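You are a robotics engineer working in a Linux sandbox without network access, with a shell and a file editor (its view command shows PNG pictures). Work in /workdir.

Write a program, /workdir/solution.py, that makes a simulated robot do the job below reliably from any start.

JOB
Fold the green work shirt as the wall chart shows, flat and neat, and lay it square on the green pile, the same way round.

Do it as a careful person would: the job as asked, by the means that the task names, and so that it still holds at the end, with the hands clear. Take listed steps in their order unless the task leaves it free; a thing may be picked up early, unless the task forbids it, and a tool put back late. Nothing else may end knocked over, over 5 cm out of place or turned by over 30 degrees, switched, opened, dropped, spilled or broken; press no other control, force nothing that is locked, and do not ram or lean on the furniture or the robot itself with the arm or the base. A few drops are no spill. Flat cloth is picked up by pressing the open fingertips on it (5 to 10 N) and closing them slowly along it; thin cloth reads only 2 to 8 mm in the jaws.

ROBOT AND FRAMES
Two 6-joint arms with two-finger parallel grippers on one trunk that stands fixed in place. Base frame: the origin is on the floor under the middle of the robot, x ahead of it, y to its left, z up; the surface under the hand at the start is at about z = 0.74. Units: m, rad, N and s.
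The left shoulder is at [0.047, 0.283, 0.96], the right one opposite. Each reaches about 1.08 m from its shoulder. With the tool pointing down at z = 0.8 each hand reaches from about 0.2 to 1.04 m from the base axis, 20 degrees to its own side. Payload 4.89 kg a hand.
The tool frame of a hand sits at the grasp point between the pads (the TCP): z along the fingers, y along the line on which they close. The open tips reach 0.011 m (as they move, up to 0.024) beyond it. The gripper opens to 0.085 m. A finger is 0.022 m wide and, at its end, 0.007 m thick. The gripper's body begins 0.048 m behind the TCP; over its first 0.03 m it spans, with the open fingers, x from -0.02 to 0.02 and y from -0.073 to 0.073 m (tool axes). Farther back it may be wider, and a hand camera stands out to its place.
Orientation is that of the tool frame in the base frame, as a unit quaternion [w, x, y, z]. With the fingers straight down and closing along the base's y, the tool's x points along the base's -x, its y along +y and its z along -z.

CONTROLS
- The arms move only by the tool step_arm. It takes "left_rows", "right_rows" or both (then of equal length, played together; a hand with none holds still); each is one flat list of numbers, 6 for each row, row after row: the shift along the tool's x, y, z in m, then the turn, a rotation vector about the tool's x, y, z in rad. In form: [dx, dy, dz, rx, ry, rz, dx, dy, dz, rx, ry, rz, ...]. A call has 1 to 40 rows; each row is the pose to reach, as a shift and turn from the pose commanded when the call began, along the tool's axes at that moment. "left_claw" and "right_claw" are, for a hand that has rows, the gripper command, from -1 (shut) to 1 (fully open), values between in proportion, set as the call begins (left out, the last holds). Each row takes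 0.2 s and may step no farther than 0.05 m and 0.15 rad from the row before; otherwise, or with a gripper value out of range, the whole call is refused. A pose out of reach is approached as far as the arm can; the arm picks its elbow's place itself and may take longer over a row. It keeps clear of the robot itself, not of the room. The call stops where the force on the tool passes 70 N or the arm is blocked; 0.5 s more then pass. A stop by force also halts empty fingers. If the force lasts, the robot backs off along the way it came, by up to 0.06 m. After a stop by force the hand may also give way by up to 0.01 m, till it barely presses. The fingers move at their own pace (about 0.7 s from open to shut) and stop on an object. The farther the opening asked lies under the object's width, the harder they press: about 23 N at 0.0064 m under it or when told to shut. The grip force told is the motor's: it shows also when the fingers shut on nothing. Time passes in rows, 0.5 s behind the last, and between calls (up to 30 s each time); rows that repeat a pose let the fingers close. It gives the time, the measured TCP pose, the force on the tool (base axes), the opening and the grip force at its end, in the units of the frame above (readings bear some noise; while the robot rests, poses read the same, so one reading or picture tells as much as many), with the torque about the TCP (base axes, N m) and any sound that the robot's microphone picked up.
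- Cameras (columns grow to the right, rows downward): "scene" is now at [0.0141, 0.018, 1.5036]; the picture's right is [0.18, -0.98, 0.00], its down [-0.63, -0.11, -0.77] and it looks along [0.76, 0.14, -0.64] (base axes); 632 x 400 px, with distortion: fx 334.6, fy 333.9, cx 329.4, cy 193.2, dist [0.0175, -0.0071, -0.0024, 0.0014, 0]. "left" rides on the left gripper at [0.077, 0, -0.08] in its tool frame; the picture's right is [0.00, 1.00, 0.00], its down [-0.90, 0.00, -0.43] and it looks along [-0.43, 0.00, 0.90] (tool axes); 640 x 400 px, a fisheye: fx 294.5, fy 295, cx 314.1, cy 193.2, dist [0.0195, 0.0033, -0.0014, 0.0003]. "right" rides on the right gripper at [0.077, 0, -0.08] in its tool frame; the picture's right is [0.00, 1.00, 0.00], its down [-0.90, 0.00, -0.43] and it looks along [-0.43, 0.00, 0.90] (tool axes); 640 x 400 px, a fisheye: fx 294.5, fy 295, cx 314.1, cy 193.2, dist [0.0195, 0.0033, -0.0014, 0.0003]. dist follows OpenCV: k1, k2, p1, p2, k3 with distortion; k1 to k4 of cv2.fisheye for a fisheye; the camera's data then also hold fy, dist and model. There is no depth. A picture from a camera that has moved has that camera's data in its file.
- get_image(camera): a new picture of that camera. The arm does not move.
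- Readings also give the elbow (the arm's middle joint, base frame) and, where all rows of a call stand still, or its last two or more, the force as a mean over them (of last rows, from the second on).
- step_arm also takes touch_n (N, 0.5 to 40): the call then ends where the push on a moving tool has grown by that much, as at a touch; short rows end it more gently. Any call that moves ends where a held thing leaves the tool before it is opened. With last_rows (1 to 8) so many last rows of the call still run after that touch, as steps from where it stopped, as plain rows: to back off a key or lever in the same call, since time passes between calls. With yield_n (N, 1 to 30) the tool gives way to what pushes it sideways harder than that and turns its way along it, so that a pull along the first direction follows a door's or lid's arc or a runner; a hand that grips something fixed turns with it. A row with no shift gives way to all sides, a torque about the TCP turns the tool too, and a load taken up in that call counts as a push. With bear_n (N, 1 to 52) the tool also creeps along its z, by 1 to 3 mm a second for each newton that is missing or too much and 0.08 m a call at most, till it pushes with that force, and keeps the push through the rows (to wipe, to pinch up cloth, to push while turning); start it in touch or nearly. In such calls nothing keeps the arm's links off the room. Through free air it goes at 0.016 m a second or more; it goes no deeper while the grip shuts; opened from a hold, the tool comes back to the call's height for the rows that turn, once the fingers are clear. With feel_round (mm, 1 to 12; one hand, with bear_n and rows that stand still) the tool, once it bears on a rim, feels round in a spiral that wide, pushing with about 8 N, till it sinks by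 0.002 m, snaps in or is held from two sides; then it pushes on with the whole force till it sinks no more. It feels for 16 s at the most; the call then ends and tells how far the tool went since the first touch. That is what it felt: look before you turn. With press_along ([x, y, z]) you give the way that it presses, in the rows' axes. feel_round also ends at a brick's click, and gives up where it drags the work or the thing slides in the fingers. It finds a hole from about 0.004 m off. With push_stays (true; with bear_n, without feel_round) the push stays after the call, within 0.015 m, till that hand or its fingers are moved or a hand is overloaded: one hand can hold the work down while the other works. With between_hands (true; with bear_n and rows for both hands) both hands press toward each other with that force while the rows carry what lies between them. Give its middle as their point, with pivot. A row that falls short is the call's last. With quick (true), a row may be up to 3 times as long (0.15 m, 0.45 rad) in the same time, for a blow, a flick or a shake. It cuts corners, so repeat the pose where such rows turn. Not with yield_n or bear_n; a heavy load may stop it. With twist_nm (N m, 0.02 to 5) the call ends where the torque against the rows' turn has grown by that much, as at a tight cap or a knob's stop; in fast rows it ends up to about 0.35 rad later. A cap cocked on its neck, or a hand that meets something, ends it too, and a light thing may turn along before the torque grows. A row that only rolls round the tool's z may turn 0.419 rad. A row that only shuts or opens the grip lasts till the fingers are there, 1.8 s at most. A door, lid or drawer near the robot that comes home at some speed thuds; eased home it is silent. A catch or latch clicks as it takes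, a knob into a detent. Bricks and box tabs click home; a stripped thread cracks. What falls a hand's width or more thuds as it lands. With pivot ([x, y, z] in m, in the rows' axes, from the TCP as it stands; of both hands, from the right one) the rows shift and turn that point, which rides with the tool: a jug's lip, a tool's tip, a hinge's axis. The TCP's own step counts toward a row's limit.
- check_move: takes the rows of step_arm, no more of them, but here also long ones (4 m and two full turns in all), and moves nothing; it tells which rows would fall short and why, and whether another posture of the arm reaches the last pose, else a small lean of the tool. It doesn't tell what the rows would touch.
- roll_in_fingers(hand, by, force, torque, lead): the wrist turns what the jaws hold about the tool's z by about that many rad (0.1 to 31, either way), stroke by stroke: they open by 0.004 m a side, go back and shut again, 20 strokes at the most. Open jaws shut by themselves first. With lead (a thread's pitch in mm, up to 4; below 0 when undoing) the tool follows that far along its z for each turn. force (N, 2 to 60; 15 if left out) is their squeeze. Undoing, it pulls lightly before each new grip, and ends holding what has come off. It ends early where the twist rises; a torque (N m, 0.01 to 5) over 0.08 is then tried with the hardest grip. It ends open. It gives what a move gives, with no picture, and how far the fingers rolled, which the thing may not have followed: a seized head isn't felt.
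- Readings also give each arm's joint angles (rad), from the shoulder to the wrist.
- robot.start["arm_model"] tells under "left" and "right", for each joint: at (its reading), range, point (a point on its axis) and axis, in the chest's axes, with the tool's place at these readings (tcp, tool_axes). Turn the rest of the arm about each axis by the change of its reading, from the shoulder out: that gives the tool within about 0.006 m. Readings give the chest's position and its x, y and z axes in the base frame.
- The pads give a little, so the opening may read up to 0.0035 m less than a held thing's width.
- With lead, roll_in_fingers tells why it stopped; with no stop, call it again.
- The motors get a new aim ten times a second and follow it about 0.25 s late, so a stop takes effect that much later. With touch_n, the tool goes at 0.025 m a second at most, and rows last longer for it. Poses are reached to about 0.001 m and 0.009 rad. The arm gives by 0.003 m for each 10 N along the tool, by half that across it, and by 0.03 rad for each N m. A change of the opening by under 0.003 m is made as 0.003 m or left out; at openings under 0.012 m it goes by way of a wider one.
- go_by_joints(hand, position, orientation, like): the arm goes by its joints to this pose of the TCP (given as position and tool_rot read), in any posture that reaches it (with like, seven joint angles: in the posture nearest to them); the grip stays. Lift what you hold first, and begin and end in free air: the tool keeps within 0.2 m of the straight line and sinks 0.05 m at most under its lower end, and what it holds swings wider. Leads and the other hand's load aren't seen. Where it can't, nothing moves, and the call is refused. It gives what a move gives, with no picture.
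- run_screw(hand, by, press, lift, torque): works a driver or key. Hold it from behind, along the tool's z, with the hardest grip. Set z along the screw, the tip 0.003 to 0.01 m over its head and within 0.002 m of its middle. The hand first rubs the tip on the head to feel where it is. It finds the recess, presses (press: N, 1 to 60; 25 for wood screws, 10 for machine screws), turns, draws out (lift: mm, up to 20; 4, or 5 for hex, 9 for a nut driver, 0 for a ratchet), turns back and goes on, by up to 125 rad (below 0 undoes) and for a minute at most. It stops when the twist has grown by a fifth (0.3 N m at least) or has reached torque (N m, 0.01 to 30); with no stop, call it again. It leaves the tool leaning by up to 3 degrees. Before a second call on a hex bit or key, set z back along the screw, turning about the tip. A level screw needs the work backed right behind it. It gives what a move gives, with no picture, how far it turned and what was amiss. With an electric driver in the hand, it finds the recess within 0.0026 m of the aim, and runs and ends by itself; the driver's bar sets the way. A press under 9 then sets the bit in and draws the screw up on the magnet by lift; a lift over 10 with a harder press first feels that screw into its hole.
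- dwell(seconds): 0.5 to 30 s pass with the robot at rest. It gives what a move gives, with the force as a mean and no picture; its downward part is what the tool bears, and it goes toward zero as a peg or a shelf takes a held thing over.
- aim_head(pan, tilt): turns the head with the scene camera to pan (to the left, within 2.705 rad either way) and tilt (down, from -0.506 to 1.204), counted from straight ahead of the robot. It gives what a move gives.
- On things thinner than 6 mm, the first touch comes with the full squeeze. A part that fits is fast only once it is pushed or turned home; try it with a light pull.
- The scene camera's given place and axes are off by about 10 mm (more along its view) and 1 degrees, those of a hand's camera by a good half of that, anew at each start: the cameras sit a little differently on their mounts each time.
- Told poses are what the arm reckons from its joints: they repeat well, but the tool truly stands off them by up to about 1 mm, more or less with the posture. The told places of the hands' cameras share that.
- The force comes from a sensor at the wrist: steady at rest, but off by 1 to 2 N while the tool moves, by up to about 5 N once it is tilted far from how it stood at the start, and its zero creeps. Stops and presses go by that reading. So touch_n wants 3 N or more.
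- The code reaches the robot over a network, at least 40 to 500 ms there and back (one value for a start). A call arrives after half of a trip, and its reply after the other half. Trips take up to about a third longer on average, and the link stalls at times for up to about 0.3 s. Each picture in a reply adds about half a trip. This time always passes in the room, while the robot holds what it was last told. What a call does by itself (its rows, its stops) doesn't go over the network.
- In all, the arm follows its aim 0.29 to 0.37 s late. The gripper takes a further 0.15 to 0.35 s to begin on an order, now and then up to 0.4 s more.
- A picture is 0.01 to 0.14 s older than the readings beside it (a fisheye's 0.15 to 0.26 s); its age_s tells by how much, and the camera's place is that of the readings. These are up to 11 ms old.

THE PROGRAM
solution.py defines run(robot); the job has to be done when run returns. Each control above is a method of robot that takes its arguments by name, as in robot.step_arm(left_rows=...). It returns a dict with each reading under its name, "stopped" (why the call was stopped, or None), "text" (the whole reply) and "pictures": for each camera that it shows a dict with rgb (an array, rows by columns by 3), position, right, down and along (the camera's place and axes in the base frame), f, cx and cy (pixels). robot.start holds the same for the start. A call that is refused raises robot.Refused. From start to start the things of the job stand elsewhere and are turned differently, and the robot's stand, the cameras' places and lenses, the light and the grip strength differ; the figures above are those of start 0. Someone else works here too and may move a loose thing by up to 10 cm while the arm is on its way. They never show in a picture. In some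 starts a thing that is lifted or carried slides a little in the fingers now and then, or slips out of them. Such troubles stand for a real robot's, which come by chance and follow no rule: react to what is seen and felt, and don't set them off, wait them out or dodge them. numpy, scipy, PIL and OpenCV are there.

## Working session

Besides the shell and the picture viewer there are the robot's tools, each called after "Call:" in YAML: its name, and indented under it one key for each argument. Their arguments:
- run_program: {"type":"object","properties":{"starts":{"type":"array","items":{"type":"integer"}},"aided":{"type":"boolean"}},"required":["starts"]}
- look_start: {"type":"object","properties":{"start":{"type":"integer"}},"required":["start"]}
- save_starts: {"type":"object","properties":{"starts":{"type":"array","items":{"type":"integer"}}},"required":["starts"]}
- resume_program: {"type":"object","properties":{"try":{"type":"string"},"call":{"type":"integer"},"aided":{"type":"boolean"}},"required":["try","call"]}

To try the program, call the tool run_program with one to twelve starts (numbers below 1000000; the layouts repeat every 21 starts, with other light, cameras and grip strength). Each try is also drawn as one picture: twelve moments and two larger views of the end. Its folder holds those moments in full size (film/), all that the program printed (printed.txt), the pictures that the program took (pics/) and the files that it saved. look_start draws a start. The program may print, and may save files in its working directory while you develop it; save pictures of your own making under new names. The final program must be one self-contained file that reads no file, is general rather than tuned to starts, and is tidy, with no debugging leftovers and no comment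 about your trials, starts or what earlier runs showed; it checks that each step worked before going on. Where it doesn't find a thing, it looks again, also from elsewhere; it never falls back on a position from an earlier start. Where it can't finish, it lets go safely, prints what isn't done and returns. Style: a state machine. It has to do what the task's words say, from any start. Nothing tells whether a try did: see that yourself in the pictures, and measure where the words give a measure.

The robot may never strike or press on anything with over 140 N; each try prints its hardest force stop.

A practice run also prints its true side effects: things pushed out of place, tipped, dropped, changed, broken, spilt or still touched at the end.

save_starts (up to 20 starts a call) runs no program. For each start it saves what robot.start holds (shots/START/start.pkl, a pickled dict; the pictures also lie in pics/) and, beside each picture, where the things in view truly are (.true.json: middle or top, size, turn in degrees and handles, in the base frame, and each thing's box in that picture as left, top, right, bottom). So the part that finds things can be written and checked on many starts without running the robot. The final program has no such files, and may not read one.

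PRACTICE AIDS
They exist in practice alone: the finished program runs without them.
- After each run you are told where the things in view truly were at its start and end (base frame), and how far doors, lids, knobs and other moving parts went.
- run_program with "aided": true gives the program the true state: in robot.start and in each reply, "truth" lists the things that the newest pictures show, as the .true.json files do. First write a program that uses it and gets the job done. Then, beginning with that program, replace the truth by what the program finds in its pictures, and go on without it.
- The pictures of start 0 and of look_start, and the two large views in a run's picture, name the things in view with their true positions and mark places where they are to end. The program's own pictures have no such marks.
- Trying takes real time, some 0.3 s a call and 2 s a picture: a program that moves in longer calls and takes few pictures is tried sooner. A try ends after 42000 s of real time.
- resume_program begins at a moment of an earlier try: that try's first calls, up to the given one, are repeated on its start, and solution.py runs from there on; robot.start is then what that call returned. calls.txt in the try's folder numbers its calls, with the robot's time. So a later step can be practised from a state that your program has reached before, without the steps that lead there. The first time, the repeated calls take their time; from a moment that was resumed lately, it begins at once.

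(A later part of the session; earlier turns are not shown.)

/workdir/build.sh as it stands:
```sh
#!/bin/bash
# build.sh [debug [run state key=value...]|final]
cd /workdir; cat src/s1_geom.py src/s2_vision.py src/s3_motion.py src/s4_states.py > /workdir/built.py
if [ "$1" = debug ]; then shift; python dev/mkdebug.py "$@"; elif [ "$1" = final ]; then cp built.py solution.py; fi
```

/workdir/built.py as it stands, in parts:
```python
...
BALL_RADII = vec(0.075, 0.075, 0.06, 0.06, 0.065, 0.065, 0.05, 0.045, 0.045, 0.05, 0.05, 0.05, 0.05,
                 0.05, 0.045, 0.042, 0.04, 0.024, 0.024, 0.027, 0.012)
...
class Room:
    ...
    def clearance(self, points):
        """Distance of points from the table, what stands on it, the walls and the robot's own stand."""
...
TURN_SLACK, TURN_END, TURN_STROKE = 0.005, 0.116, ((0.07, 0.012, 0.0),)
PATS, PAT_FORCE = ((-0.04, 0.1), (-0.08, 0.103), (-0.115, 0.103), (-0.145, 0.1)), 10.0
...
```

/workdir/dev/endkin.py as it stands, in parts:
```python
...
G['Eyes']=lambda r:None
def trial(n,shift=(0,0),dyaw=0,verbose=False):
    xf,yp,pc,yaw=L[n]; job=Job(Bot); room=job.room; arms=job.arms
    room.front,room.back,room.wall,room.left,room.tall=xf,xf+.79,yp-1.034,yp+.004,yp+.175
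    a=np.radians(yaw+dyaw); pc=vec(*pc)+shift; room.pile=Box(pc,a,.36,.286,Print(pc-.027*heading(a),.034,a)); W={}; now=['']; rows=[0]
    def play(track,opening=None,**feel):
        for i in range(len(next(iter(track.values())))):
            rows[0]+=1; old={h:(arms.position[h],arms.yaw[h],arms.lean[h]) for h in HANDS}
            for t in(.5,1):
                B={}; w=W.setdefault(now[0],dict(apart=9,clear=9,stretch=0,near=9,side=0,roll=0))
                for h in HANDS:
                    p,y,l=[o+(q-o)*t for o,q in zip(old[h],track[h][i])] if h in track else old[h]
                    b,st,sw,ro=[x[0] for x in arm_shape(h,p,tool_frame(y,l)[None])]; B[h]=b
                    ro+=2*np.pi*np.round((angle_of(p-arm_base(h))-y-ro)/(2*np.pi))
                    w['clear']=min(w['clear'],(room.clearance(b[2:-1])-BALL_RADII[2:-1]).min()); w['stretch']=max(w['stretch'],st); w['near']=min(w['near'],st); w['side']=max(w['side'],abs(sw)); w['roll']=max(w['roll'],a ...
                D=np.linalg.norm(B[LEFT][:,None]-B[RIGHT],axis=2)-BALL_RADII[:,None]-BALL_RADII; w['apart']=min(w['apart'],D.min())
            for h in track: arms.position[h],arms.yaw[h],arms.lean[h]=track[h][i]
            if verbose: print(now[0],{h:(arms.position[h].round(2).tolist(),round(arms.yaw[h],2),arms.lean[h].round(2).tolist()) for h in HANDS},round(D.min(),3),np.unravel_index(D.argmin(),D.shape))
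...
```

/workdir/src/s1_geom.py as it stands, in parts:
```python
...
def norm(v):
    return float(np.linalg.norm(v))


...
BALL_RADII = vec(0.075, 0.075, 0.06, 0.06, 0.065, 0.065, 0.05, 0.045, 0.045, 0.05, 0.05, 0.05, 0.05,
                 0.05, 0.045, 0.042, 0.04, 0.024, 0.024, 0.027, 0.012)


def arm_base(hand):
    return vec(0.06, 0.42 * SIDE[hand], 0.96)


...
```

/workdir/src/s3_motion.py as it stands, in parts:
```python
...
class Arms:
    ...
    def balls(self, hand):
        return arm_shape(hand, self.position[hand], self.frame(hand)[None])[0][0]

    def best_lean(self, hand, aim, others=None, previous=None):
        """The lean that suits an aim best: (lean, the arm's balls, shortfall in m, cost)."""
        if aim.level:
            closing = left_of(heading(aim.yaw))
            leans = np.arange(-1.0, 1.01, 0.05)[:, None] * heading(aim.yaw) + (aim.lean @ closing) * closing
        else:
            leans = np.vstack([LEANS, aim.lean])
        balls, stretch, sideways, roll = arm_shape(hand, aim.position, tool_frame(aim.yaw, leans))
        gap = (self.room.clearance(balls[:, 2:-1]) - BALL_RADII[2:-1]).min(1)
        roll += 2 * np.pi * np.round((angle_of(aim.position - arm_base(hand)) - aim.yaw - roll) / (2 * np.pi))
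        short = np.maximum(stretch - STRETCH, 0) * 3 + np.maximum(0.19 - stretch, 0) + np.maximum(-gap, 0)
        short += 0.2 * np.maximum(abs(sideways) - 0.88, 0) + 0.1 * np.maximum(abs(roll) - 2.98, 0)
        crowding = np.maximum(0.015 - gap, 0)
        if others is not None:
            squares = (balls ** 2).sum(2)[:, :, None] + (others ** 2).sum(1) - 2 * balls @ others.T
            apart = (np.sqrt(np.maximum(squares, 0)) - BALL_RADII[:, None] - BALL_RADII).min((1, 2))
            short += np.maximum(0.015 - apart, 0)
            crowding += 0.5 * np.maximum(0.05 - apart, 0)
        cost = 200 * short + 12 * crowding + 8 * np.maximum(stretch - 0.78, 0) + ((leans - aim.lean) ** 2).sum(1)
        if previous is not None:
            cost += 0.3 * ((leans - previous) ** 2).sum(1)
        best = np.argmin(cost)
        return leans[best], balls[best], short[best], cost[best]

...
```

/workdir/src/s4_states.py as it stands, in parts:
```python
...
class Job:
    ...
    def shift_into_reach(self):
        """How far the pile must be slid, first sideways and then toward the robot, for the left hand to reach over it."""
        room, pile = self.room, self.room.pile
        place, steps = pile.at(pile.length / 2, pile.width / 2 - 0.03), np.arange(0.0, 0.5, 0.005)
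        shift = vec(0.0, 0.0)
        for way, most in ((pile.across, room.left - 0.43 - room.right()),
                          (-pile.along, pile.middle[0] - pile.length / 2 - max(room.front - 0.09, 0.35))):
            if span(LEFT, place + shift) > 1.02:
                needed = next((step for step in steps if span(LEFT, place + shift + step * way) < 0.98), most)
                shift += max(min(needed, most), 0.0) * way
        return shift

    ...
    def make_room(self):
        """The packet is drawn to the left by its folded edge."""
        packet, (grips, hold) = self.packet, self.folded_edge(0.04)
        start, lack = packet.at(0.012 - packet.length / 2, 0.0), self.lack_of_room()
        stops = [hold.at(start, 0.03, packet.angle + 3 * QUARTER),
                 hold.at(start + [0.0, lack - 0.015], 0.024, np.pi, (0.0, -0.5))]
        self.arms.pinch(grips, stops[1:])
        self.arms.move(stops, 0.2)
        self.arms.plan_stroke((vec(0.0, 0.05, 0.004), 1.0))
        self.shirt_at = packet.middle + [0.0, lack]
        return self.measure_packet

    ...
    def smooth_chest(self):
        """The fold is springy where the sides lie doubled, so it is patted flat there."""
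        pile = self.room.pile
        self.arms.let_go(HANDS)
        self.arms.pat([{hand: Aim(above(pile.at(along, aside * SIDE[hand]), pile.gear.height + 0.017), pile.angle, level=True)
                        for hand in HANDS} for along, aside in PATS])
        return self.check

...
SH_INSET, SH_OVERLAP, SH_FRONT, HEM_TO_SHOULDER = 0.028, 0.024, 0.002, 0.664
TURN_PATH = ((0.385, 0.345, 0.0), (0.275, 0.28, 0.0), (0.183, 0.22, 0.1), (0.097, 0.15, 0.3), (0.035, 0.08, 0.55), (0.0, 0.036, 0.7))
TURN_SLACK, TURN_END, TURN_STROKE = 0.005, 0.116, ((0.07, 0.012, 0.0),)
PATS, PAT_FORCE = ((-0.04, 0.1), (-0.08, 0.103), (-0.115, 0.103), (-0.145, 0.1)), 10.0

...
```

```bash
cd /workdir/dev; python endkin.py "[14]" "dict(verbose=True)" | grep "^turn" | sed 's/np.int64//g' | cut -c1-200;  python endkin.py "[9]" "dict(verbose=True)" | grep "^turn\|^pat\|^check" | sed 's/np.int64//g' | cut -c1-200 | tail -75
```

```text
turn {'left': ([0.47, 0.02, 1.11], np.float64(-1.31), [0.0, 0.05]), 'right': ([0.49, -0.34, 1.11], np.float64(1.31), [0.0, -0.03])} 0.24 ((12), (11))
turn {'left': ([0.45, -0.02, 1.06], np.float64(-1.05), [-0.0, 0.03]), 'right': ([0.51, -0.31, 1.06], np.float64(1.05), [0.0, 0.0])} 0.179 ((12), (11))
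turn {'left': ([0.43, -0.06, 1.01], np.float64(-0.79), [-0.0, 0.05]), 'right': ([0.53, -0.28, 1.01], np.float64(0.79), [-0.0, 0.03])} 0.113 ((12), (11))
turn {'left': ([0.41, -0.11, 0.96], np.float64(-0.52), [-0.0, 0.07]), 'right': ([0.55, -0.25, 0.96], np.float64(0.52), [-0.0, 0.07])} 0.055 ((12), (11))
turn {'left': ([0.39, -0.15, 0.91], np.float64(-0.26), [-0.07, 0.08]), 'right': ([0.57, -0.22, 0.91], np.float64(0.26), [-0.15, 0.08])} 0.028 ((12), (11))
turn {'left': ([0.38, -0.19, 0.86], np.float64(0.0), [-0.15, 0.1]), 'right': ([0.6, -0.19, 0.86], np.float64(0.0), [-0.3, 0.1])} 0.061 ((12), (11))
turn {'left': ([0.38, -0.19, 0.78], np.float64(0.0), [-0.2, 0.1]), 'right': ([0.6, -0.19, 0.78], np.float64(0.0), [-0.3, 0.1])} 0.047 ((12), (11))
turn {'left': ([0.38, -0.19, 0.75], np.float64(0.0), [-0.15, 0.1]), 'right': ([0.6, -0.19, 0.75], np.float64(0.0), [-0.3, 0.1])} 0.061 ((12), (11))
turn {'left': ([0.38, -0.19, 0.74], np.float64(0.0), [-0.15, 0.1]), 'right': ([0.6, -0.19, 0.74], np.float64(0.0), [-0.3, 0.1])} 0.061 ((12), (11))
turn {'left': ([0.38, -0.19, 0.74], np.float64(0.0), [-0.15, 0.1]), 'right': ([0.6, -0.19, 0.74], np.float64(0.0), [-0.3, 0.1])} 0.061 ((12), (11))
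turn {'left': ([0.37, -0.18, 0.8], np.float64(0.0), [-0.07, 0.05]), 'right': ([0.6, -0.18, 0.8], np.float64(0.0), [-0.2, 0.09])} 0.058 ((12), (11))
turn {'left': ([0.37, -0.16, 0.86], np.float64(0.0), [0.0, 0.0]), 'right': ([0.6, -0.16, 0.86], np.float64(0.0), [-0.1, 0.07])} 0.057 ((12), (11))
turn {'left': ([0.37, -0.13, 0.9], np.float64(0.0), [0.0, 0.0]), 'right': ([0.6, -0.13, 0.9], np.float64(0.0), [-0.1, 0.07])} 0.06 ((12), (11))
turn {'left': ([0.37, -0.09, 0.95], np.float64(0.0), [0.0, 0.0]), 'right': ([0.6, -0.09, 0.95], np.float64(0.0), [-0.1, 0.07])} 0.063 ((12), (11))
turn {'left': ([0.37, -0.05, 0.99], np.float64(0.0), [0.0, 0.0]), 'right': ([0.6, -0.05, 0.99], np.float64(0.0), [-0.1, 0.07])} 0.067 ((12), (11))
turn {'left': ([0.37, -0.01, 1.04], np.float64(0.0), [0.0, 0.0]), 'right': ([0.6, -0.01, 1.04], np.float64(0.0), [-0.06, 0.05])} 0.061 ((12), (11))
turn {'left': ([0.37, 0.03, 1.08], np.float64(0.0), [0.0, 0.0]), 'right': ([0.6, 0.03, 1.08], np.float64(0.0), [-0.03, 0.02])} 0.056 ((12), (11))
turn {'left': ([0.37, 0.07, 1.13], np.float64(0.0), [0.0, 0.0]), 'right': ([0.6, 0.07, 1.13], np.float64(0.0), [-0.0, 0.0])} 0.05 ((12), (11))
turn {'left': ([0.36, 0.04, 1.13], np.float64(-0.13), [0.0, 0.0]), 'right': ([0.57, 0.01, 1.13], np.float64(-0.13), [-0.0, 0.0])} 0.047 ((12), (11))
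turn {'left': ([0.35, 0.01, 1.13], np.float64(-0.26), [0.0, 0.0]), 'right': ([0.55, -0.05, 1.13], np.float64(-0.26), [-0.0, 0.0])} 0.048 ((12), (11))
turn {'left': ([0.34, -0.02, 1.14], np.float64(-0.4), [0.0, 0.0]), 'right': ([0.53, -0.1, 1.14], np.float64(-0.4), [0.0, 0.0])} 0.053 ((12), (11))
turn {'left': ([0.33, -0.05, 1.14], np.float64(-0.53), [0.0, 0.0]), 'right': ([0.51, -0.16, 1.14], np.float64(-0.53), [0.0, 0.0])} 0.057 ((15), (19))
turn {'left': ([0.32, -0.08, 1.14], np.float64(-0.66), [0.0, 0.0]), 'right': ([0.48, -0.21, 1.14], np.float64(-0.66), [0.0, 0.0])} 0.063 ((15), (19))
turn {'left': ([0.3, -0.11, 1.14], np.float64(-0.79), [0.0, 0.0]), 'right': ([0.46, -0.27, 1.14], np.float64(-0.79), [0.0, 0.0])} 0.072 ((15), (19))
turn {'left': ([0.29, -0.13, 1.14], np.float64(-0.89), [0.0, 0.0]), 'right': ([0.43, -0.3, 1.14], np.float64(-0.89), [0.0, 0.0])} 0.065 ((15), (19))
turn {'left': ([0.28, -0.16, 1.13], np.float64(-0.99), [0.0, 0.0]), 'right': ([0.39, -0.34, 1.13], np.float64(-0.99), [0.0, 0.0])} 0.06 ((15), (19))
turn {'left': ([0.26, -0.19, 1.13], np.float64(-1.09), [0.0, 0.0]), 'right': ([0.36, -0.37, 1.13], np.float64(-1.09), [0.0, 0.0])} 0.056 ((15), (19))
turn {'left': ([0.25, -0.21, 1.13], np.float64(-1.19), [0.0, 0.0]), 'right': ([0.33, -0.41, 1.13], np.float64(-1.19), [0.0, 0.0])} 0.049 ((12), (11))
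turn {'left': ([0.24, -0.24, 1.13], np.float64(-1.29), [0.01, -0.06]), 'right': ([0.29, -0.44, 1.13], np.float64(-1.29), [0.12, 0.0])} 0.049 ((13), (11))
turn {'left': ([0.22, -0.27, 1.12], np.float64(-1.39), [0.03, -0.12]), 'right': ([0.26, -0.48, 1.12], np.float64(-1.39), [0.24, 0.0])} 0.04 ((20), (3))
turn {'left': ([0.21, -0.3, 1.12], np.float64(-1.49), [0.04, -0.18]), 'right': ([0.22, -0.51, 1.12], np.float64(-1.49), [0.36, 0.0])} -0.043 ((15), (7))
turn {'left': ([0.2, -0.32, 1.12], np.float64(-1.59), [0.05, -0.23]), 'right': ([0.19, -0.55, 1.12], np.float64(-1.59), [0.48, 0.0])} 0.043 ((13), (8))
turn {'left': ([0.2, -0.32, 1.12], np.float64(-1.59), [0.05, -0.23]), 'right': ([0.19, -0.55, 1.12], np.float64(-1.59), [0.48, 0.0])} 0.043 ((13), (8))
turn {'left': ([0.2, -0.32, 1.12], np.float64(-1.59), [0.05, -0.23]), 'right': ([0.19, -0.55, 1.12], np.float64(-1.59), [0.48, 0.0])} 0.043 ((13), (8))
turn {'left': ([0.22, -0.32, 1.1], np.float64(-1.59), [0.06, -0.26]), 'right': ([0.22, -0.55, 1.1], np.float64(-1.59), [0.31, 0.03])} -0.023 ((14), (7))
turn {'left': ([0.25, -0.32, 1.09], np.float64(-1.59), [0.06, -0.29]), 'right': ([0.25, -0.55, 1.09], np.float64(-1.59), [0.13, 0.05])} -0.011 ((11), (4))
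turn {'left': ([0.28, -0.32, 1.07], np.float64(-1.59), [0.06, -0.32]), 'right': ([0.27, -0.55, 1.07], np.float64(-1.59), [-0.04, 0.08])} 0.032 ((17), (2))
turn {'left': ([0.3, -0.32, 1.05], np.float64(-1.59), [0.06, -0.35]), 'right': ([0.3, -0.55, 1.05], np.float64(-1.59), [-0.22, 0.1])} 0.053 ((17), (2))
turn {'left': ([0.34, -0.33, 1.03], np.float64(-1.59), [-0.05, -0.31]), 'right': ([0.33, -0.55, 1.03], np.float64(-1.59), [-0.18, 0.07])} 0.091 ((17), (2))
turn {'left': ([0.37, -0.33, 1.01], np.float64(-1.59), [-0.16, -0.27]), 'right': ([0.36, -0.55, 1.01], np.float64(-1.59), [-0.15, 0.03])} 0.105 ((16), (19))
turn {'left': ([0.4, -0.33, 0.99], np.float64(-1.59), [-0.28, -0.23]), 'right': ([0.39, -0.55, 0.99], np.float64(-1.59), [-0.12, 0.0])} 0.097 ((16), (19))
turn {'left': ([0.43, -0.33, 0.97], np.float64(-1.59), [-0.28, -0.23]), 'right': ([0.42, -0.55, 0.97], np.float64(-1.59), [-0.16, 0.0])} 0.097 ((16), (19))
turn {'left': ([0.45, -0.33, 0.95], np.float64(-1.59), [-0.28, -0.23]), 'right': ([0.45, -0.55, 0.95], np.float64(-1.59), [-0.2, 0.0])} 0.096 ((16), (19))
turn {'left': ([0.48, -0.33, 0.92], np.float64(-1.59), [-0.28, -0.23]), 'right': ([0.48, -0.55, 0.92], np.float64(-1.59), [-0.24, 0.0])} 0.096 ((16), (19))
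turn {'left': ([0.5, -0.33, 0.9], np.float64(-1.59), [-0.23, -0.22]), 'right': ([0.5, -0.55, 0.9], np.float64(-1.59), [-0.32, 0.0])} 0.095 ((16), (19))
turn {'left': ([0.52, -0.33, 0.88], np.float64(-1.59), [-0.19, -0.2]), 'right': ([0.52, -0.55, 0.88], np.float64(-1.59), [-0.4, 0.0])} 0.094 ((16), (19))
turn {'left': ([0.54, -0.33, 0.85], np.float64(-1.59), [-0.15, -0.19]), 'right': ([0.54, -0.55, 0.85], np.float64(-1.59), [-0.48, 0.0])} 0.095 ((16), (19))
turn {'left': ([0.56, -0.33, 0.83], np.float64(-1.59), [-0.22, -0.29]), 'right': ([0.56, -0.55, 0.83], np.float64(-1.59), [-0.59, -0.08])} 0.097 ((16), (19))
turn {'left': ([0.58, -0.33, 0.81], np.float64(-1.59), [-0.28, -0.39]), 'right': ([0.58, -0.55, 0.81], np.float64(-1.59), [-0.7, -0.16])} 0.099 ((16), (19))
turn {'left': ([0.35, -0.31, 1.13], np.float64(-1.01), [-0.06, -0.35]), 'right': ([0.47, -0.49, 1.13], np.float64(-1.01), [0.0, 0.0])} 0.088 ((16), (19))
turn {'left': ([0.34, -0.34, 1.13], np.float64(-1.1), [-0.04, -0.44]), 'right': ([0.43, -0.52, 1.13], np.float64(-1.1), [0.0, 0.0])} 0.096 ((16), (19))
turn {'left': ([0.32, -0.36, 1.13], np.float64(-1.18), [-0.02, -0.52]), 'right': ([0.4, -0.56, 1.13], np.float64(-1.18), [0.0, 0.0])} 0.105 ((16), (19))
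turn {'left': ([0.3, -0.39, 1.13], np.float64(-1.27), [-0.0, -0.6]), 'right': ([0.37, -0.59, 1.13], np.float64(-1.27), [0.0, 0.0])} 0.088 ((11), (3))
turn {'left': ([0.29, -0.41, 1.12], np.float64(-1.35), [-0.28, -0.62]), 'right': ([0.33, -0.62, 1.12], np.float64(-1.35), [0.0, 0.0])} 0.084 ((19), (2))
turn {'left': ([0.27, -0.44, 1.12], np.float64(-1.43), [-0.57, -0.64]), 'right': ([0.3, -0.65, 1.12], np.float64(-1.43), [0.0, 0.0])} 0.072 ((19), (2))
turn {'left': ([0.26, -0.46, 1.12], np.float64(-1.52), [-0.85, -0.66]), 'right': ([0.27, -0.69, 1.12], np.float64(-1.52), [0.0, 0.0])} 0.054 ((19), (2))
turn {'left': ([0.26, -0.46, 1.12], np.float64(-1.52), [-0.85, -0.66]), 'right': ([0.27, -0.69, 1.12], np.float64(-1.52), [0.0, 0.0])} 0.054 ((19), (2))
turn {'left': ([0.26, -0.46, 1.12], np.float64(-1.52), [-0.85, -0.66]), 'right': ([0.27, -0.69, 1.12], np.float64(-1.52), [0.0, 0.0])} 0.054 ((19), (2))
turn {'left': ([0.28, -0.46, 1.1], np.float64(-1.52), [-0.75, -0.64]), 'right': ([0.3, -0.69, 1.1], np.float64(-1.52), [0.0, 0.0])} 0.079 ((19), (2))
turn {'left': ([0.31, -0.46, 1.09], np.float64(-1.52), [-0.65, -0.61]), 'right': ([0.32, -0.68, 1.09], np.float64(-1.52), [0.0, 0.0])} 0.104 ((19), (2))
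turn {'left': ([0.34, -0.46, 1.07], np.float64(-1.52), [-0.55, -0.59]), 'right': ([0.35, -0.68, 1.07], np.float64(-1.52), [0.0, 0.0])} 0.125 ((17), (2))
turn {'left': ([0.37, -0.46, 1.05], np.float64(-1.52), [-0.45, -0.56]), 'right': ([0.38, -0.68, 1.05], np.float64(-1.52), [0.0, 0.0])} 0.13 ((16), (19))
turn {'left': ([0.4, -0.45, 1.03], np.float64(-1.52), [-0.35, -0.57]), 'right': ([0.41, -0.68, 1.03], np.float64(-1.52), [-0.03, -0.0])} 0.129 ((16), (19))
turn {'left': ([0.43, -0.45, 1.01], np.float64(-1.52), [-0.25, -0.57]), 'right': ([0.44, -0.68, 1.01], np.float64(-1.52), [-0.07, -0.0])} 0.128 ((16), (19))
turn {'left': ([0.46, -0.45, 0.99], np.float64(-1.52), [-0.16, -0.58]), 'right': ([0.47, -0.68, 0.99], np.float64(-1.52), [-0.1, -0.01])} 0.128 ((16), (19))
turn {'left': ([0.49, -0.45, 0.97], np.float64(-1.52), [-0.1, -0.59]), 'right': ([0.5, -0.67, 0.97], np.float64(-1.52), [-0.15, -0.0])} 0.13 ((16), (19))
turn {'left': ([0.51, -0.45, 0.95], np.float64(-1.52), [-0.05, -0.59]), 'right': ([0.53, -0.67, 0.95], np.float64(-1.52), [-0.19, -0.0])} 0.131 ((16), (19))
turn {'left': ([0.54, -0.45, 0.92], np.float64(-1.52), [-0.0, -0.6]), 'right': ([0.56, -0.67, 0.92], np.float64(-1.52), [-0.24, 0.0])} 0.133 ((16), (19))
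turn {'left': ([0.56, -0.45, 0.9], np.float64(-1.52), [-0.0, -0.6]), 'right': ([0.58, -0.67, 0.9], np.float64(-1.52), [-0.32, 0.0])} 0.135 ((16), (19))
turn {'left': ([0.58, -0.44, 0.88], np.float64(-1.52), [-0.0, -0.6]), 'right': ([0.6, -0.67, 0.88], np.float64(-1.52), [-0.4, 0.0])} 0.136 ((16), (19))
turn {'left': ([0.61, -0.44, 0.85], np.float64(-1.52), [-0.0, -0.6]), 'right': ([0.62, -0.67, 0.85], np.float64(-1.52), [-0.48, 0.0])} 0.138 ((16), (19))
turn {'left': ([0.62, -0.44, 0.83], np.float64(-1.52), [-0.0, -0.66]), 'right': ([0.63, -0.67, 0.83], np.float64(-1.52), [-0.59, -0.02])} 0.142 ((18), (19))
turn {'left': ([0.64, -0.44, 0.81], np.float64(-1.52), [-0.0, -0.72]), 'right': ([0.65, -0.67, 0.81], np.float64(-1.52), [-0.7, -0.04])} 0.144 ((18), (19))
pat {'left': ([0.64, -0.44, 0.81], np.float64(-1.52), [-0.0, -0.72]), 'right': ([0.65, -0.67, 0.81], np.float64(-1.52), [-0.7, -0.04])} 0.144 ((18), (19))
pat {'left': ([0.64, -0.44, 0.81], np.float64(-1.52), [-0.0, -0.72]), 'right': ([0.65, -0.67, 0.81], np.float64(-1.52), [-0.7, -0.04])} 0.144 ((18), (19))
pat {'left': ([0.64, -0.44, 0.81], np.float64(-1.52), [-0.0, -0.72]), 'right': ([0.65, -0.67, 0.81], np.float64(-1.52), [-0.7, -0.04])} 0.144 ((18), (19))
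pat {'left': ([0.68, -0.44, 0.8], np.float64(-1.52), [0.21, -0.72]), 'right': ([0.69, -0.66, 0.8], np.float64(-1.52), [-0.41, -0.02])} 0.149 ((18), (19))
pat {'left': ([0.71, -0.44, 0.8], np.float64(-1.52), [0.42, -0.73]), 'right': ([0.72, -0.66, 0.8], np.float64(-1.52), [-0.12, 0.0])} 0.149 ((20), (19))
pat {'left': ([0.71, -0.39, 0.89], np.float64(-1.52), [0.45, -0.56]), 'right': ([0.72, -0.71, 0.89], np.float64(-1.52), [0.0, 0.0])} 0.226 ((16), (19))
pat {'left': ([0.71, -0.39, 0.93], np.float64(-1.52), [0.56, -0.62]), 'right': ([0.72, -0.71, 0.93], np.float64(-1.52), [0.0, 0.0])} 0.231 ((20), (19))
pat {'left': ([0.67, -0.4, 0.91], np.float64(-1.26), [0.47, -0.55]), 'right': ([0.69, -0.7, 0.91], np.float64(-1.26), [0.0, 0.0])} 0.205 ((16), (19))
pat {'left': ([0.63, -0.41, 0.9], np.float64(-0.99), [0.38, -0.47]), 'right': ([0.65, -0.69, 0.9], np.float64(-0.99), [0.0, 0.0])} 0.177 ((17), (19))
pat {'left': ([0.6, -0.43, 0.88], np.float64(-0.73), [0.28, -0.39]), 'right': ([0.61, -0.69, 0.88], np.float64(-0.73), [0.0, 0.0])} 0.156 ((17), (19))
pat {'left': ([0.57, -0.44, 0.87], np.float64(-0.54), [0.41, -0.28]), 'right': ([0.58, -0.68, 0.87], np.float64(-0.54), [-0.1, -0.01])} 0.125 ((11), (2))
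pat {'left': ([0.54, -0.44, 0.86], np.float64(-0.34), [0.54, -0.17]), 'right': ([0.55, -0.67, 0.86], np.float64(-0.34), [-0.2, -0.01])} 0.071 ((11), (2))
pat {'left': ([0.51, -0.45, 0.84], np.float64(-0.14), [0.67, -0.07]), 'right': ([0.52, -0.67, 0.84], np.float64(-0.14), [-0.3, -0.02])} 0.032 ((11), (2))
pat {'left': ([0.49, -0.46, 0.83], np.float64(0.05), [0.8, 0.04]), 'right': ([0.5, -0.66, 0.83], np.float64(0.05), [-0.4, -0.02])} 0.015 ((11), (1))
pat {'left': ([0.49, -0.46, 0.79], np.float64(0.05), [0.7, 0.04]), 'right': ([0.5, -0.66, 0.79], np.float64(0.05), [-0.2, -0.01])} 0.019 ((11), (1))
pat {'left': ([0.49, -0.46, 0.79], np.float64(0.05), [0.7, 0.04]), 'right': ([0.5, -0.66, 0.79], np.float64(0.05), [-0.2, -0.01])} 0.019 ((11), (1))
pat {'left': ([0.49, -0.46, 0.8], np.float64(0.05), [0.52, -0.13]), 'right': ([0.5, -0.66, 0.8], np.float64(0.05), [-0.2, -0.01])} 0.042 ((11), (2))
pat {'left': ([0.49, -0.46, 0.82], np.float64(0.05), [0.33, -0.29]), 'right': ([0.5, -0.66, 0.82], np.float64(0.05), [-0.2, -0.01])} 0.076 ((11), (2))
pat {'left': ([0.49, -0.46, 0.83], np.float64(0.05), [0.15, -0.46]), 'right': ([0.5, -0.66, 0.83], np.float64(0.05), [-0.2, -0.01])} 0.113 ((17), (18))
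pat {'left': ([0.47, -0.46, 0.83], np.float64(0.05), [0.27, -0.22]), 'right': ([0.48, -0.66, 0.83], np.float64(0.05), [-0.35, -0.02])} 0.059 ((11), (2))
pat {'left': ([0.45, -0.46, 0.83], np.float64(0.05), [0.4, 0.02]), 'right': ([0.46, -0.67, 0.83], np.float64(0.05), [-0.5, -0.03])} 0.012 ((11), (2))
pat {'left': ([0.45, -0.46, 0.79], np.float64(0.05), [0.65, 0.03]), 'right': ([0.46, -0.67, 0.79], np.float64(0.05), [-0.6, -0.03])} 0.003 ((11), (1))
pat {'left': ([0.45, -0.46, 0.79], np.float64(0.05), [0.65, 0.03]), 'right': ([0.46, -0.67, 0.79], np.float64(0.05), [-0.6, -0.03])} 0.003 ((11), (1))
pat {'left': ([0.45, -0.46, 0.8], np.float64(0.05), [0.43, -0.14]), 'right': ([0.46, -0.67, 0.8], np.float64(0.05), [-0.6, -0.03])} 0.009 ((11), (2))
pat {'left': ([0.45, -0.46, 0.82], np.float64(0.05), [0.22, -0.31]), 'right': ([0.46, -0.67, 0.82], np.float64(0.05), [-0.6, -0.03])} 0.055 ((11), (2))
pat {'left': ([0.45, -0.46, 0.83], np.float64(0.05), [-0.0, -0.48]), 'right': ([0.46, -0.67, 0.83], np.float64(0.05), [-0.6, -0.03])} 0.114 ((11), (2))
pat {'left': ([0.43, -0.46, 0.83], np.float64(0.05), [0.12, -0.23]), 'right': ([0.44, -0.67, 0.83], np.float64(0.05), [-0.42, -0.02])} 0.058 ((11), (2))
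pat {'left': ([0.41, -0.46, 0.83], np.float64(0.05), [0.25, 0.01]), 'right': ([0.42, -0.67, 0.83], np.float64(0.05), [-0.25, -0.01])} 0.018 ((11), (2))
pat {'left': ([0.41, -0.46, 0.81], np.float64(0.05), [0.22, 0.01]), 'right': ([0.42, -0.67, 0.81], np.float64(0.05), [-0.45, -0.02])} 0.018 ((11), (2))
pat {'left': ([0.41, -0.46, 0.79], np.float64(0.05), [0.2, 0.01]), 'right': ([0.42, -0.67, 0.79], np.float64(0.05), [-0.65, -0.03])} 0.017 ((11), (2))
pat {'left': ([0.41, -0.46, 0.79], np.float64(0.05), [0.2, 0.01]), 'right': ([0.42, -0.67, 0.79], np.float64(0.05), [-0.65, -0.03])} 0.017 ((11), (2))
pat {'left': ([0.41, -0.46, 0.81], np.float64(0.05), [0.03, -0.22]), 'right': ([0.42, -0.67, 0.81], np.float64(0.05), [-0.65, -0.03])} 0.058 ((11), (2))
pat {'left': ([0.41, -0.46, 0.83], np.float64(0.05), [-0.15, -0.46]), 'right': ([0.42, -0.67, 0.83], np.float64(0.05), [-0.65, -0.03])} 0.113 ((11), (2))
pat {'left': ([0.4, -0.47, 0.83], np.float64(0.05), [0.0, -0.22]), 'right': ([0.41, -0.67, 0.83], np.float64(0.05), [-0.42, -0.02])} 0.058 ((11), (2))
pat {'left': ([0.38, -0.47, 0.83], np.float64(0.05), [0.15, 0.01]), 'right': ([0.39, -0.67, 0.83], np.float64(0.05), [-0.2, -0.01])} 0.016 ((11), (2))
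pat {'left': ([0.38, -0.47, 0.81], np.float64(0.05), [0.12, 0.01]), 'right': ([0.39, -0.67, 0.81], np.float64(0.05), [-0.42, -0.02])} 0.017 ((11), (2))
pat {'left': ([0.38, -0.47, 0.79], np.float64(0.05), [0.1, 0.01]), 'right': ([0.39, -0.67, 0.79], np.float64(0.05), [-0.65, -0.03])} 0.015 ((11), (2))
pat {'left': ([0.38, -0.47, 0.79], np.float64(0.05), [0.1, 0.01]), 'right': ([0.39, -0.67, 0.79], np.float64(0.05), [-0.65, -0.03])} 0.015 ((11), (2))
check {'left': ([0.38, -0.47, 0.79], np.float64(0.05), [0.1, 0.01]), 'right': ([0.39, -0.67, 0.79], np.float64(0.05), [-0.65, -0.03])} 0.015 ((11), (2))
check {'left': ([0.38, -0.47, 0.79], np.float64(0.05), [0.1, 0.01]), 'right': ([0.39, -0.67, 0.79], np.float64(0.05), [-0.65, -0.03])} 0.015 ((11), (2))
check {'left': ([0.38, -0.47, 0.79], np.float64(0.05), [0.1, 0.01]), 'right': ([0.39, -0.67, 0.79], np.float64(0.05), [-0.65, -0.03])} 0.015 ((11), (2))
check {'left': ([0.38, -0.47, 0.81], np.float64(0.05), [-0.09, -0.19]), 'right': ([0.4, -0.67, 0.8], np.float64(0.05), [-0.65, -0.03])} 0.056 ((11), (2))
check {'left': ([0.38, -0.47, 0.82], np.float64(0.05), [-0.28, -0.39]), 'right': ([0.41, -0.67, 0.81], np.float64(0.05), [-0.65, -0.03])} 0.107 ((11), (2))
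check {'left': ([0.38, -0.44, 0.87], np.float64(0.05), [-0.34, -0.34]), 'right': ([0.41, -0.7, 0.86], np.float64(0.05), [-0.65, -0.03])} 0.089 ((19), (2))
check {'left': ([0.37, -0.41, 0.91], np.float64(0.05), [-0.39, -0.28]), 'right': ([0.41, -0.73, 0.9], np.float64(0.05), [-0.65, -0.03])} 0.071 ((19), (2))
check {'left': ([0.4, -0.36, 0.97], np.float64(0.04), [-0.27, -0.23]), 'right': ([0.44, -0.69, 0.97], np.float64(0.04), [-0.38, -0.02])} 0.09 ((19), (2))
check {'left': ([0.42, -0.32, 1.04], np.float64(0.03), [-0.15, -0.19]), 'right': ([0.47, -0.64, 1.03], np.float64(0.03), [-0.12, 0.0])} 0.124 ((19), (2))
check {'left': ([0.44, -0.27, 1.1], np.float64(0.01), [-0.09, -0.15]), 'right': ([0.5, -0.6, 1.1], np.float64(0.01), [-0.09, -0.0])} 0.146 ((19), (3))
check {'left': ([0.46, -0.23, 1.16], np.float64(0.0), [-0.04, -0.11]), 'right': ([0.53, -0.56, 1.16], np.float64(0.0), [-0.06, -0.0])} 0.179 ((19), (3))
check {'left': ([0.46, -0.23, 1.16], np.float64(0.0), [-0.04, -0.11]), 'right': ([0.53, -0.56, 1.16], np.float64(0.0), [-0.06, -0.0])} 0.179 ((19), (3))
check {'left': ([0.46, -0.23, 1.16], np.float64(0.0), [-0.04, -0.11]), 'right': ([0.53, -0.56, 1.16], np.float64(0.0), [-0.06, -0.0])} 0.179 ((19), (3))
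```

```bash
cd /workdir && python - <<'E'
s=open('src/s3_motion.py').read()
s=s.replace('''        short += 0.2 * np.maximum(abs(sideways)''','''        short += np.maximum(0.17 - np.linalg.norm(balls[:, HUB_BALL, :2] - arm_base(hand)[:2], axis=1), 0)
        short += 0.2 * np.maximum(abs(sideways)''')
open('src/s3_motion.py','w').write(s)
s=open('src/s1_geom.py').read()
s=s.replace('''0.024, 0.024, 0.027, 0.012)
''','''0.024, 0.024, 0.027, 0.012)
HUB_BALL = 12
''')
open('src/s1_geom.py','w').write(s)
s=open('src/s4_states.py').read()
s=s.replace("pile.gear.height + 0.017), pile.angle, level=True)\n                        for hand","pile.gear.height + 0.017),\n                                  self.arms.yaw[hand], level=True) for hand")
s=s.replace("((-0.04, 0.1), (-0.08, 0.103), (-0.115, 0.103), (-0.145, 0.1))","((-0.03, 0.11), (-0.095, 0.118), (-0.12, 0.09), (-0.125, 0.118))")
s=s.replace("max(room.front - 0.09, 0.35)","max(room.front - 0.09, 0.31)")
s=s.replace("((0.385, 0.345, 0.0),","((0.345, 0.326, 0.0),")
open('src/s4_states.py','w').write(s)
E
cd dev; python endkin.py "range(21)"
```

```text
0 drag0.06 room0.21 fetch[0.02 0.22] gap0.05 rows 200 | fetch:clear=-0.006
1 drag0.07 room0.23 fetch[-0.24  0.27] fetch[0.02 0.24] gap0.04 rows 302 | turn:clear=-0.001 back:near=0.190
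2 drag0.10 room0.20 fetch[-0.05  0.22] gap0.04 rows 214 | turn:clear=-0.010 pat:clear=-0.019 check:clear=-0.014
3 drag0.13 room0.11 fetch[0.02 0.12] gap0.05 rows 198 | room:near=0.184
4 drag0.09 gap0.06 rows 93 |
5 drag0.13 gap0.06 rows 95 |
6 drag0.09 room0.21 fetch[-0.02  0.24] fetch[-0.06  0.01] gap0.03 rows 269 | back:near=0.187
7 drag0.03 gap0.06 rows 93 |
8 drag0.08 room0.10 fetch[0.01 0.11] gap0.05 rows 198 |
9 drag0.09 room0.21 fetch[-0.25  0.24] fetch[-0.23 -0.01] gap0.05 rows 309 |
10 drag0.13 gap0.04 rows 97 | pat:clear=-0.002
11 drag0.13 room0.15 fetch[-0.17  0.14] fetch[-0.12 -0.02] gap0.05 rows 267 |
12 drag0.09 room0.21 fetch[-0.06  0.23] fetch[-0.06  0.  ] gap0.03 rows 274 | back:near=0.188
13 drag0.06 gap0.06 rows 93 |
14 drag0.13 gap0.06 rows 95 |
15 drag0.08 room0.20 fetch[0.01 0.21] gap0.05 rows 211 | room:near=0.189
16 drag0.07 room0.11 fetch[-0.02  0.12] gap0.05 rows 197 | fetch:clear=-0.004
17 drag0.06 gap0.06 rows 99 | turn:clear=-0.002 pat:clear=-0.007
18 drag0.13 gap0.05 rows 93 |
19 drag0.09 room0.15 fetch[-0.03  0.16] gap0.05 rows 200 |
20 drag0.07 room0.10 fetch[-0.01  0.11] gap0.05 rows 200 |
```

```bash
cd /workdir/dev; python - <<'E'
s=open('endkin.py').read()
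s=s.replace("                    w['clear']=min(","                    c=room.clearance(b[2:-1])-BALL_RADII[2:-1]\n                    if why and c.min()<-.005: print(now[0],h,c.argmin()+2,b[c.argmin()+2].round(2),c.min().round(3),p.round(2),round(y,2),l.round(2))\n                    w['clear']=min(").replace("verbose=False","verbose=False,why=False")
open('endkin.py','w').write(s)
E
python endkin.py "[2,17]" "dict(why=True)" | awk 'NR%2==1' | head -30
```

```text
turn left 4 [0.09 0.13 1.3 ] -0.009 [ 0.28 -0.39  1.11] -1.13 [-0.28 -0.47]
turn left 4 [0.11 0.1  1.27] -0.01 [ 0.28 -0.43  1.11] -1.22 [-0.51 -0.55]
pat left 4 [0.14 0.03 1.16] -0.018 [ 0.38 -0.47  0.83] -1.34 [ 0.22 -0.97]
pat left 4 [0.15 0.02 1.14] -0.013 [ 0.38 -0.47  0.79] -1.34 [ 0.22 -0.97]
pat left 4 [0.15 0.02 1.14] -0.013 [ 0.38 -0.47  0.79] -1.34 [ 0.22 -0.97]
pat left 4 [0.14 0.03 1.17] -0.017 [ 0.37 -0.44  0.81] -1.34 [ 0.22 -0.97]
pat left 4 [0.15 0.03 1.15] -0.014 [ 0.37 -0.44  0.79] -1.34 [ 0.22 -0.97]
check left 4 [0.15 0.03 1.15] -0.014 [ 0.37 -0.44  0.79] -1.34 [ 0.22 -0.97]
check left 4 [0.15 0.03 1.15] -0.014 [ 0.37 -0.44  0.79] -1.34 [ 0.22 -0.97]
check left 4 [0.15 0.03 1.15] -0.014 [ 0.37 -0.44  0.79] -1.34 [ 0.22 -0.97]
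2 drag0.10 room0.20 fetch[-0.05  0.22] gap0.04 rows 214 | turn:clear=-0.010 pat:clear=-0.019 check:clear=-0.014
17 drag0.06 gap0.06 rows 99 | turn:clear=-0.002 pat:clear=-0.007
```

```bash
cd /workdir && cat > src/variants.py <<'E'
COMMON=dict(LAX=('width','one side in','first side','on top','on the pile','shoulders do'),END_ON=('check','measure_packet','fold_hem_up','fold_second_side','smooth_first_side'),STOP_AT=300,UNTIL=('take_any','take_tail'),BEGIN=None,SCAN=True,CLOSE=(),FORCE=None,SEE=('turn_over',))
B=dict(TURN_STROKE=((0.02,0.012,0.3),(0.09,0.015,0.0)))
P=dict(PATS=((-0.125,0.11),(-0.1,0.11)))
V={22:{},23:B,30:{},32:{**B,**P},35:B,26:P,28:{**B,**P},31:{},21:B,34:{},36:P,39:B}
E
./build.sh debug && cd sim && python go.py 13 debug=1 film=0 | tail -5 | cut -c1-250; cd ..; ./build.sh debug
```

```text
starts [22, 23, 30, 32, 35, 26, 28, 31, 21, 34, 36, 39]
  10.5 take_any 
stopped before take_any
Not done: the shirt does not lie folded on the pile.
room [-0.    -0.01   0.02   0.002  0.172] pile [ 0. -0.] 0.0
13 take_any BAD up=1 size 218x329 fill 0.84 edges(n,f,r,l) [-223.  134. -467.  507.] yaw 85.3 collar 609 bump 64 t=11 rub 0.0 home [0. 0.] wall 1 []
starts [22, 23, 30, 32, 35, 26, 28, 31, 21, 34, 36, 39]
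```

```bash
cd /workdir/sim && (python go.py 14 debug=1 film=0 | tail -7 | cut -c1-250 & python go.py 1 debug=1 film=0 > /tmp/o2; wait; tail -12 /tmp/o2 | cut -c1-250); cd ..; ./build.sh debug; grep -c . solution.py
```

```text
 143.5 turn_over -142..143(218) -142..119(253) -142..119(234) -142..119(261) -142..119(252) len 320 top 53
 162.3 smooth_chest 
 183.0 check BAD up=1 size 234x356 fill 0.74 edges(n,f,r,l) [-92.   4.  29.  16.] yaw -74.6 collar -108 bump 61 t=183 rub 0.0 home [0. 0.]
 195.0 return_pile 
The shirt lies folded on the pile.
room [-0.    -0.01   0.02   0.006  0.171] pile [0.    0.001] -0.003
14 return_pile BAD up=1 size 234x356 fill 0.74 edges(n,f,r,l) [-92.   4.  29.  16.] yaw -74.6 collar -108 bump 61 t=196 rub 0.0 home [0. 0.] wall 20 []
 160.7 measure_packet 
 165.9 fetch_pile 
 176.3 measure_packet 
 180.3 turn_over -166..71(208) -166..119(249) -166..119(260) -142..119(261) -142..119(248) len 307 top 67
 200.3 smooth_chest 
 220.6 check BAD up=1 size 249x265 fill 0.86 edges(n,f,r,l) [-149.   38.   -3.  -15.] yaw 3.3 collar -19 bump 38 t=221 rub 0.0 home [-0.262  0.277]
 232.6 return_pile 
return_pile: the side of the pile is out of reach
The shirt lies folded on the pile.
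Not done: the pile is not back in its place.
room [-0.    -0.01   0.02   0.004  0.179] pile [ 0. -0.] -0.001
1 return_pile BAD up=1 size 249x265 fill 0.86 edges(n,f,r,l) [-149.   38.   -3.  -15.] yaw 3.3 collar -19 bump 38 t=236 rub 0.0 home [-0.262  0.277] wall 23 ['right HITS part @144.5']
starts [22, 23, 30, 32, 35, 26, 28, 31, 21, 34, 36, 39]
1358
```

```bash
cd /workdir && sed -i 's/max(room.front - 0.09, 0.31)/max(room.front - 0.09, 0.345)/; s/vec(0.0, 0.05, 0.004), 1.0/vec(0.0, 0.04, 0.008), 1.0/' src/s4_states.py && cd dev && python endkin.py "[1,2,9,11,12]" && python endkin.py "[1,2,9]" "dict(shift=(0.02,0.02))" && python endkin.py "[1,2,9,14]" "dict(shift=(-0.02,-0.02))"; cd ..; ./build.sh debug
```

```text
1 drag0.07 room0.23 fetch[-0.2   0.27] fetch[-0.24  0.02] gap0.02 rows 319 |
2 drag0.10 room0.20 fetch[-0.05  0.22] gap0.04 rows 214 | turn:clear=-0.010 pat:clear=-0.019 check:clear=-0.014
9 drag0.09 room0.21 fetch[-0.25  0.24] fetch[-0.23 -0.01] gap0.05 rows 309 |
11 drag0.13 room0.15 fetch[-0.17  0.14] fetch[-0.12 -0.02] gap0.05 rows 267 |
12 drag0.09 room0.21 fetch[-0.06  0.23] fetch[-0.06  0.  ] gap0.03 rows 274 | back:near=0.188
1 drag0.09 room0.21 fetch[-0.23  0.25] fetch[0.01 0.22] gap0.04 rows 299 | turn:clear=-0.001
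2 drag0.12 room0.18 fetch[-0.05  0.2 ] gap0.04 rows 213 | turn:clear=-0.010 pat:clear=-0.006
9 drag0.10 room0.20 fetch[-0.27  0.21] fetch[-0.01  0.24] gap0.04 rows 328 | turn:clear=-0.010
1 drag0.05 room0.25 fetch[-0.18  0.29] fetch[-0.22  0.02] gap0.02 rows 313 |
2 drag0.08 room0.22 fetch[-0.06  0.24] gap0.04 rows 222 | turn:clear=-0.014 pat:clear=-0.032 check:clear=-0.027
9 drag0.09 room0.21 fetch[-0.23  0.26] fetch[-0.21 -0.01] gap0.05 rows 309 |
14 drag0.11 gap0.06 rows 95 |
starts [22, 23, 30, 32, 35, 26, 28, 31, 21, 34, 36, 39]
```

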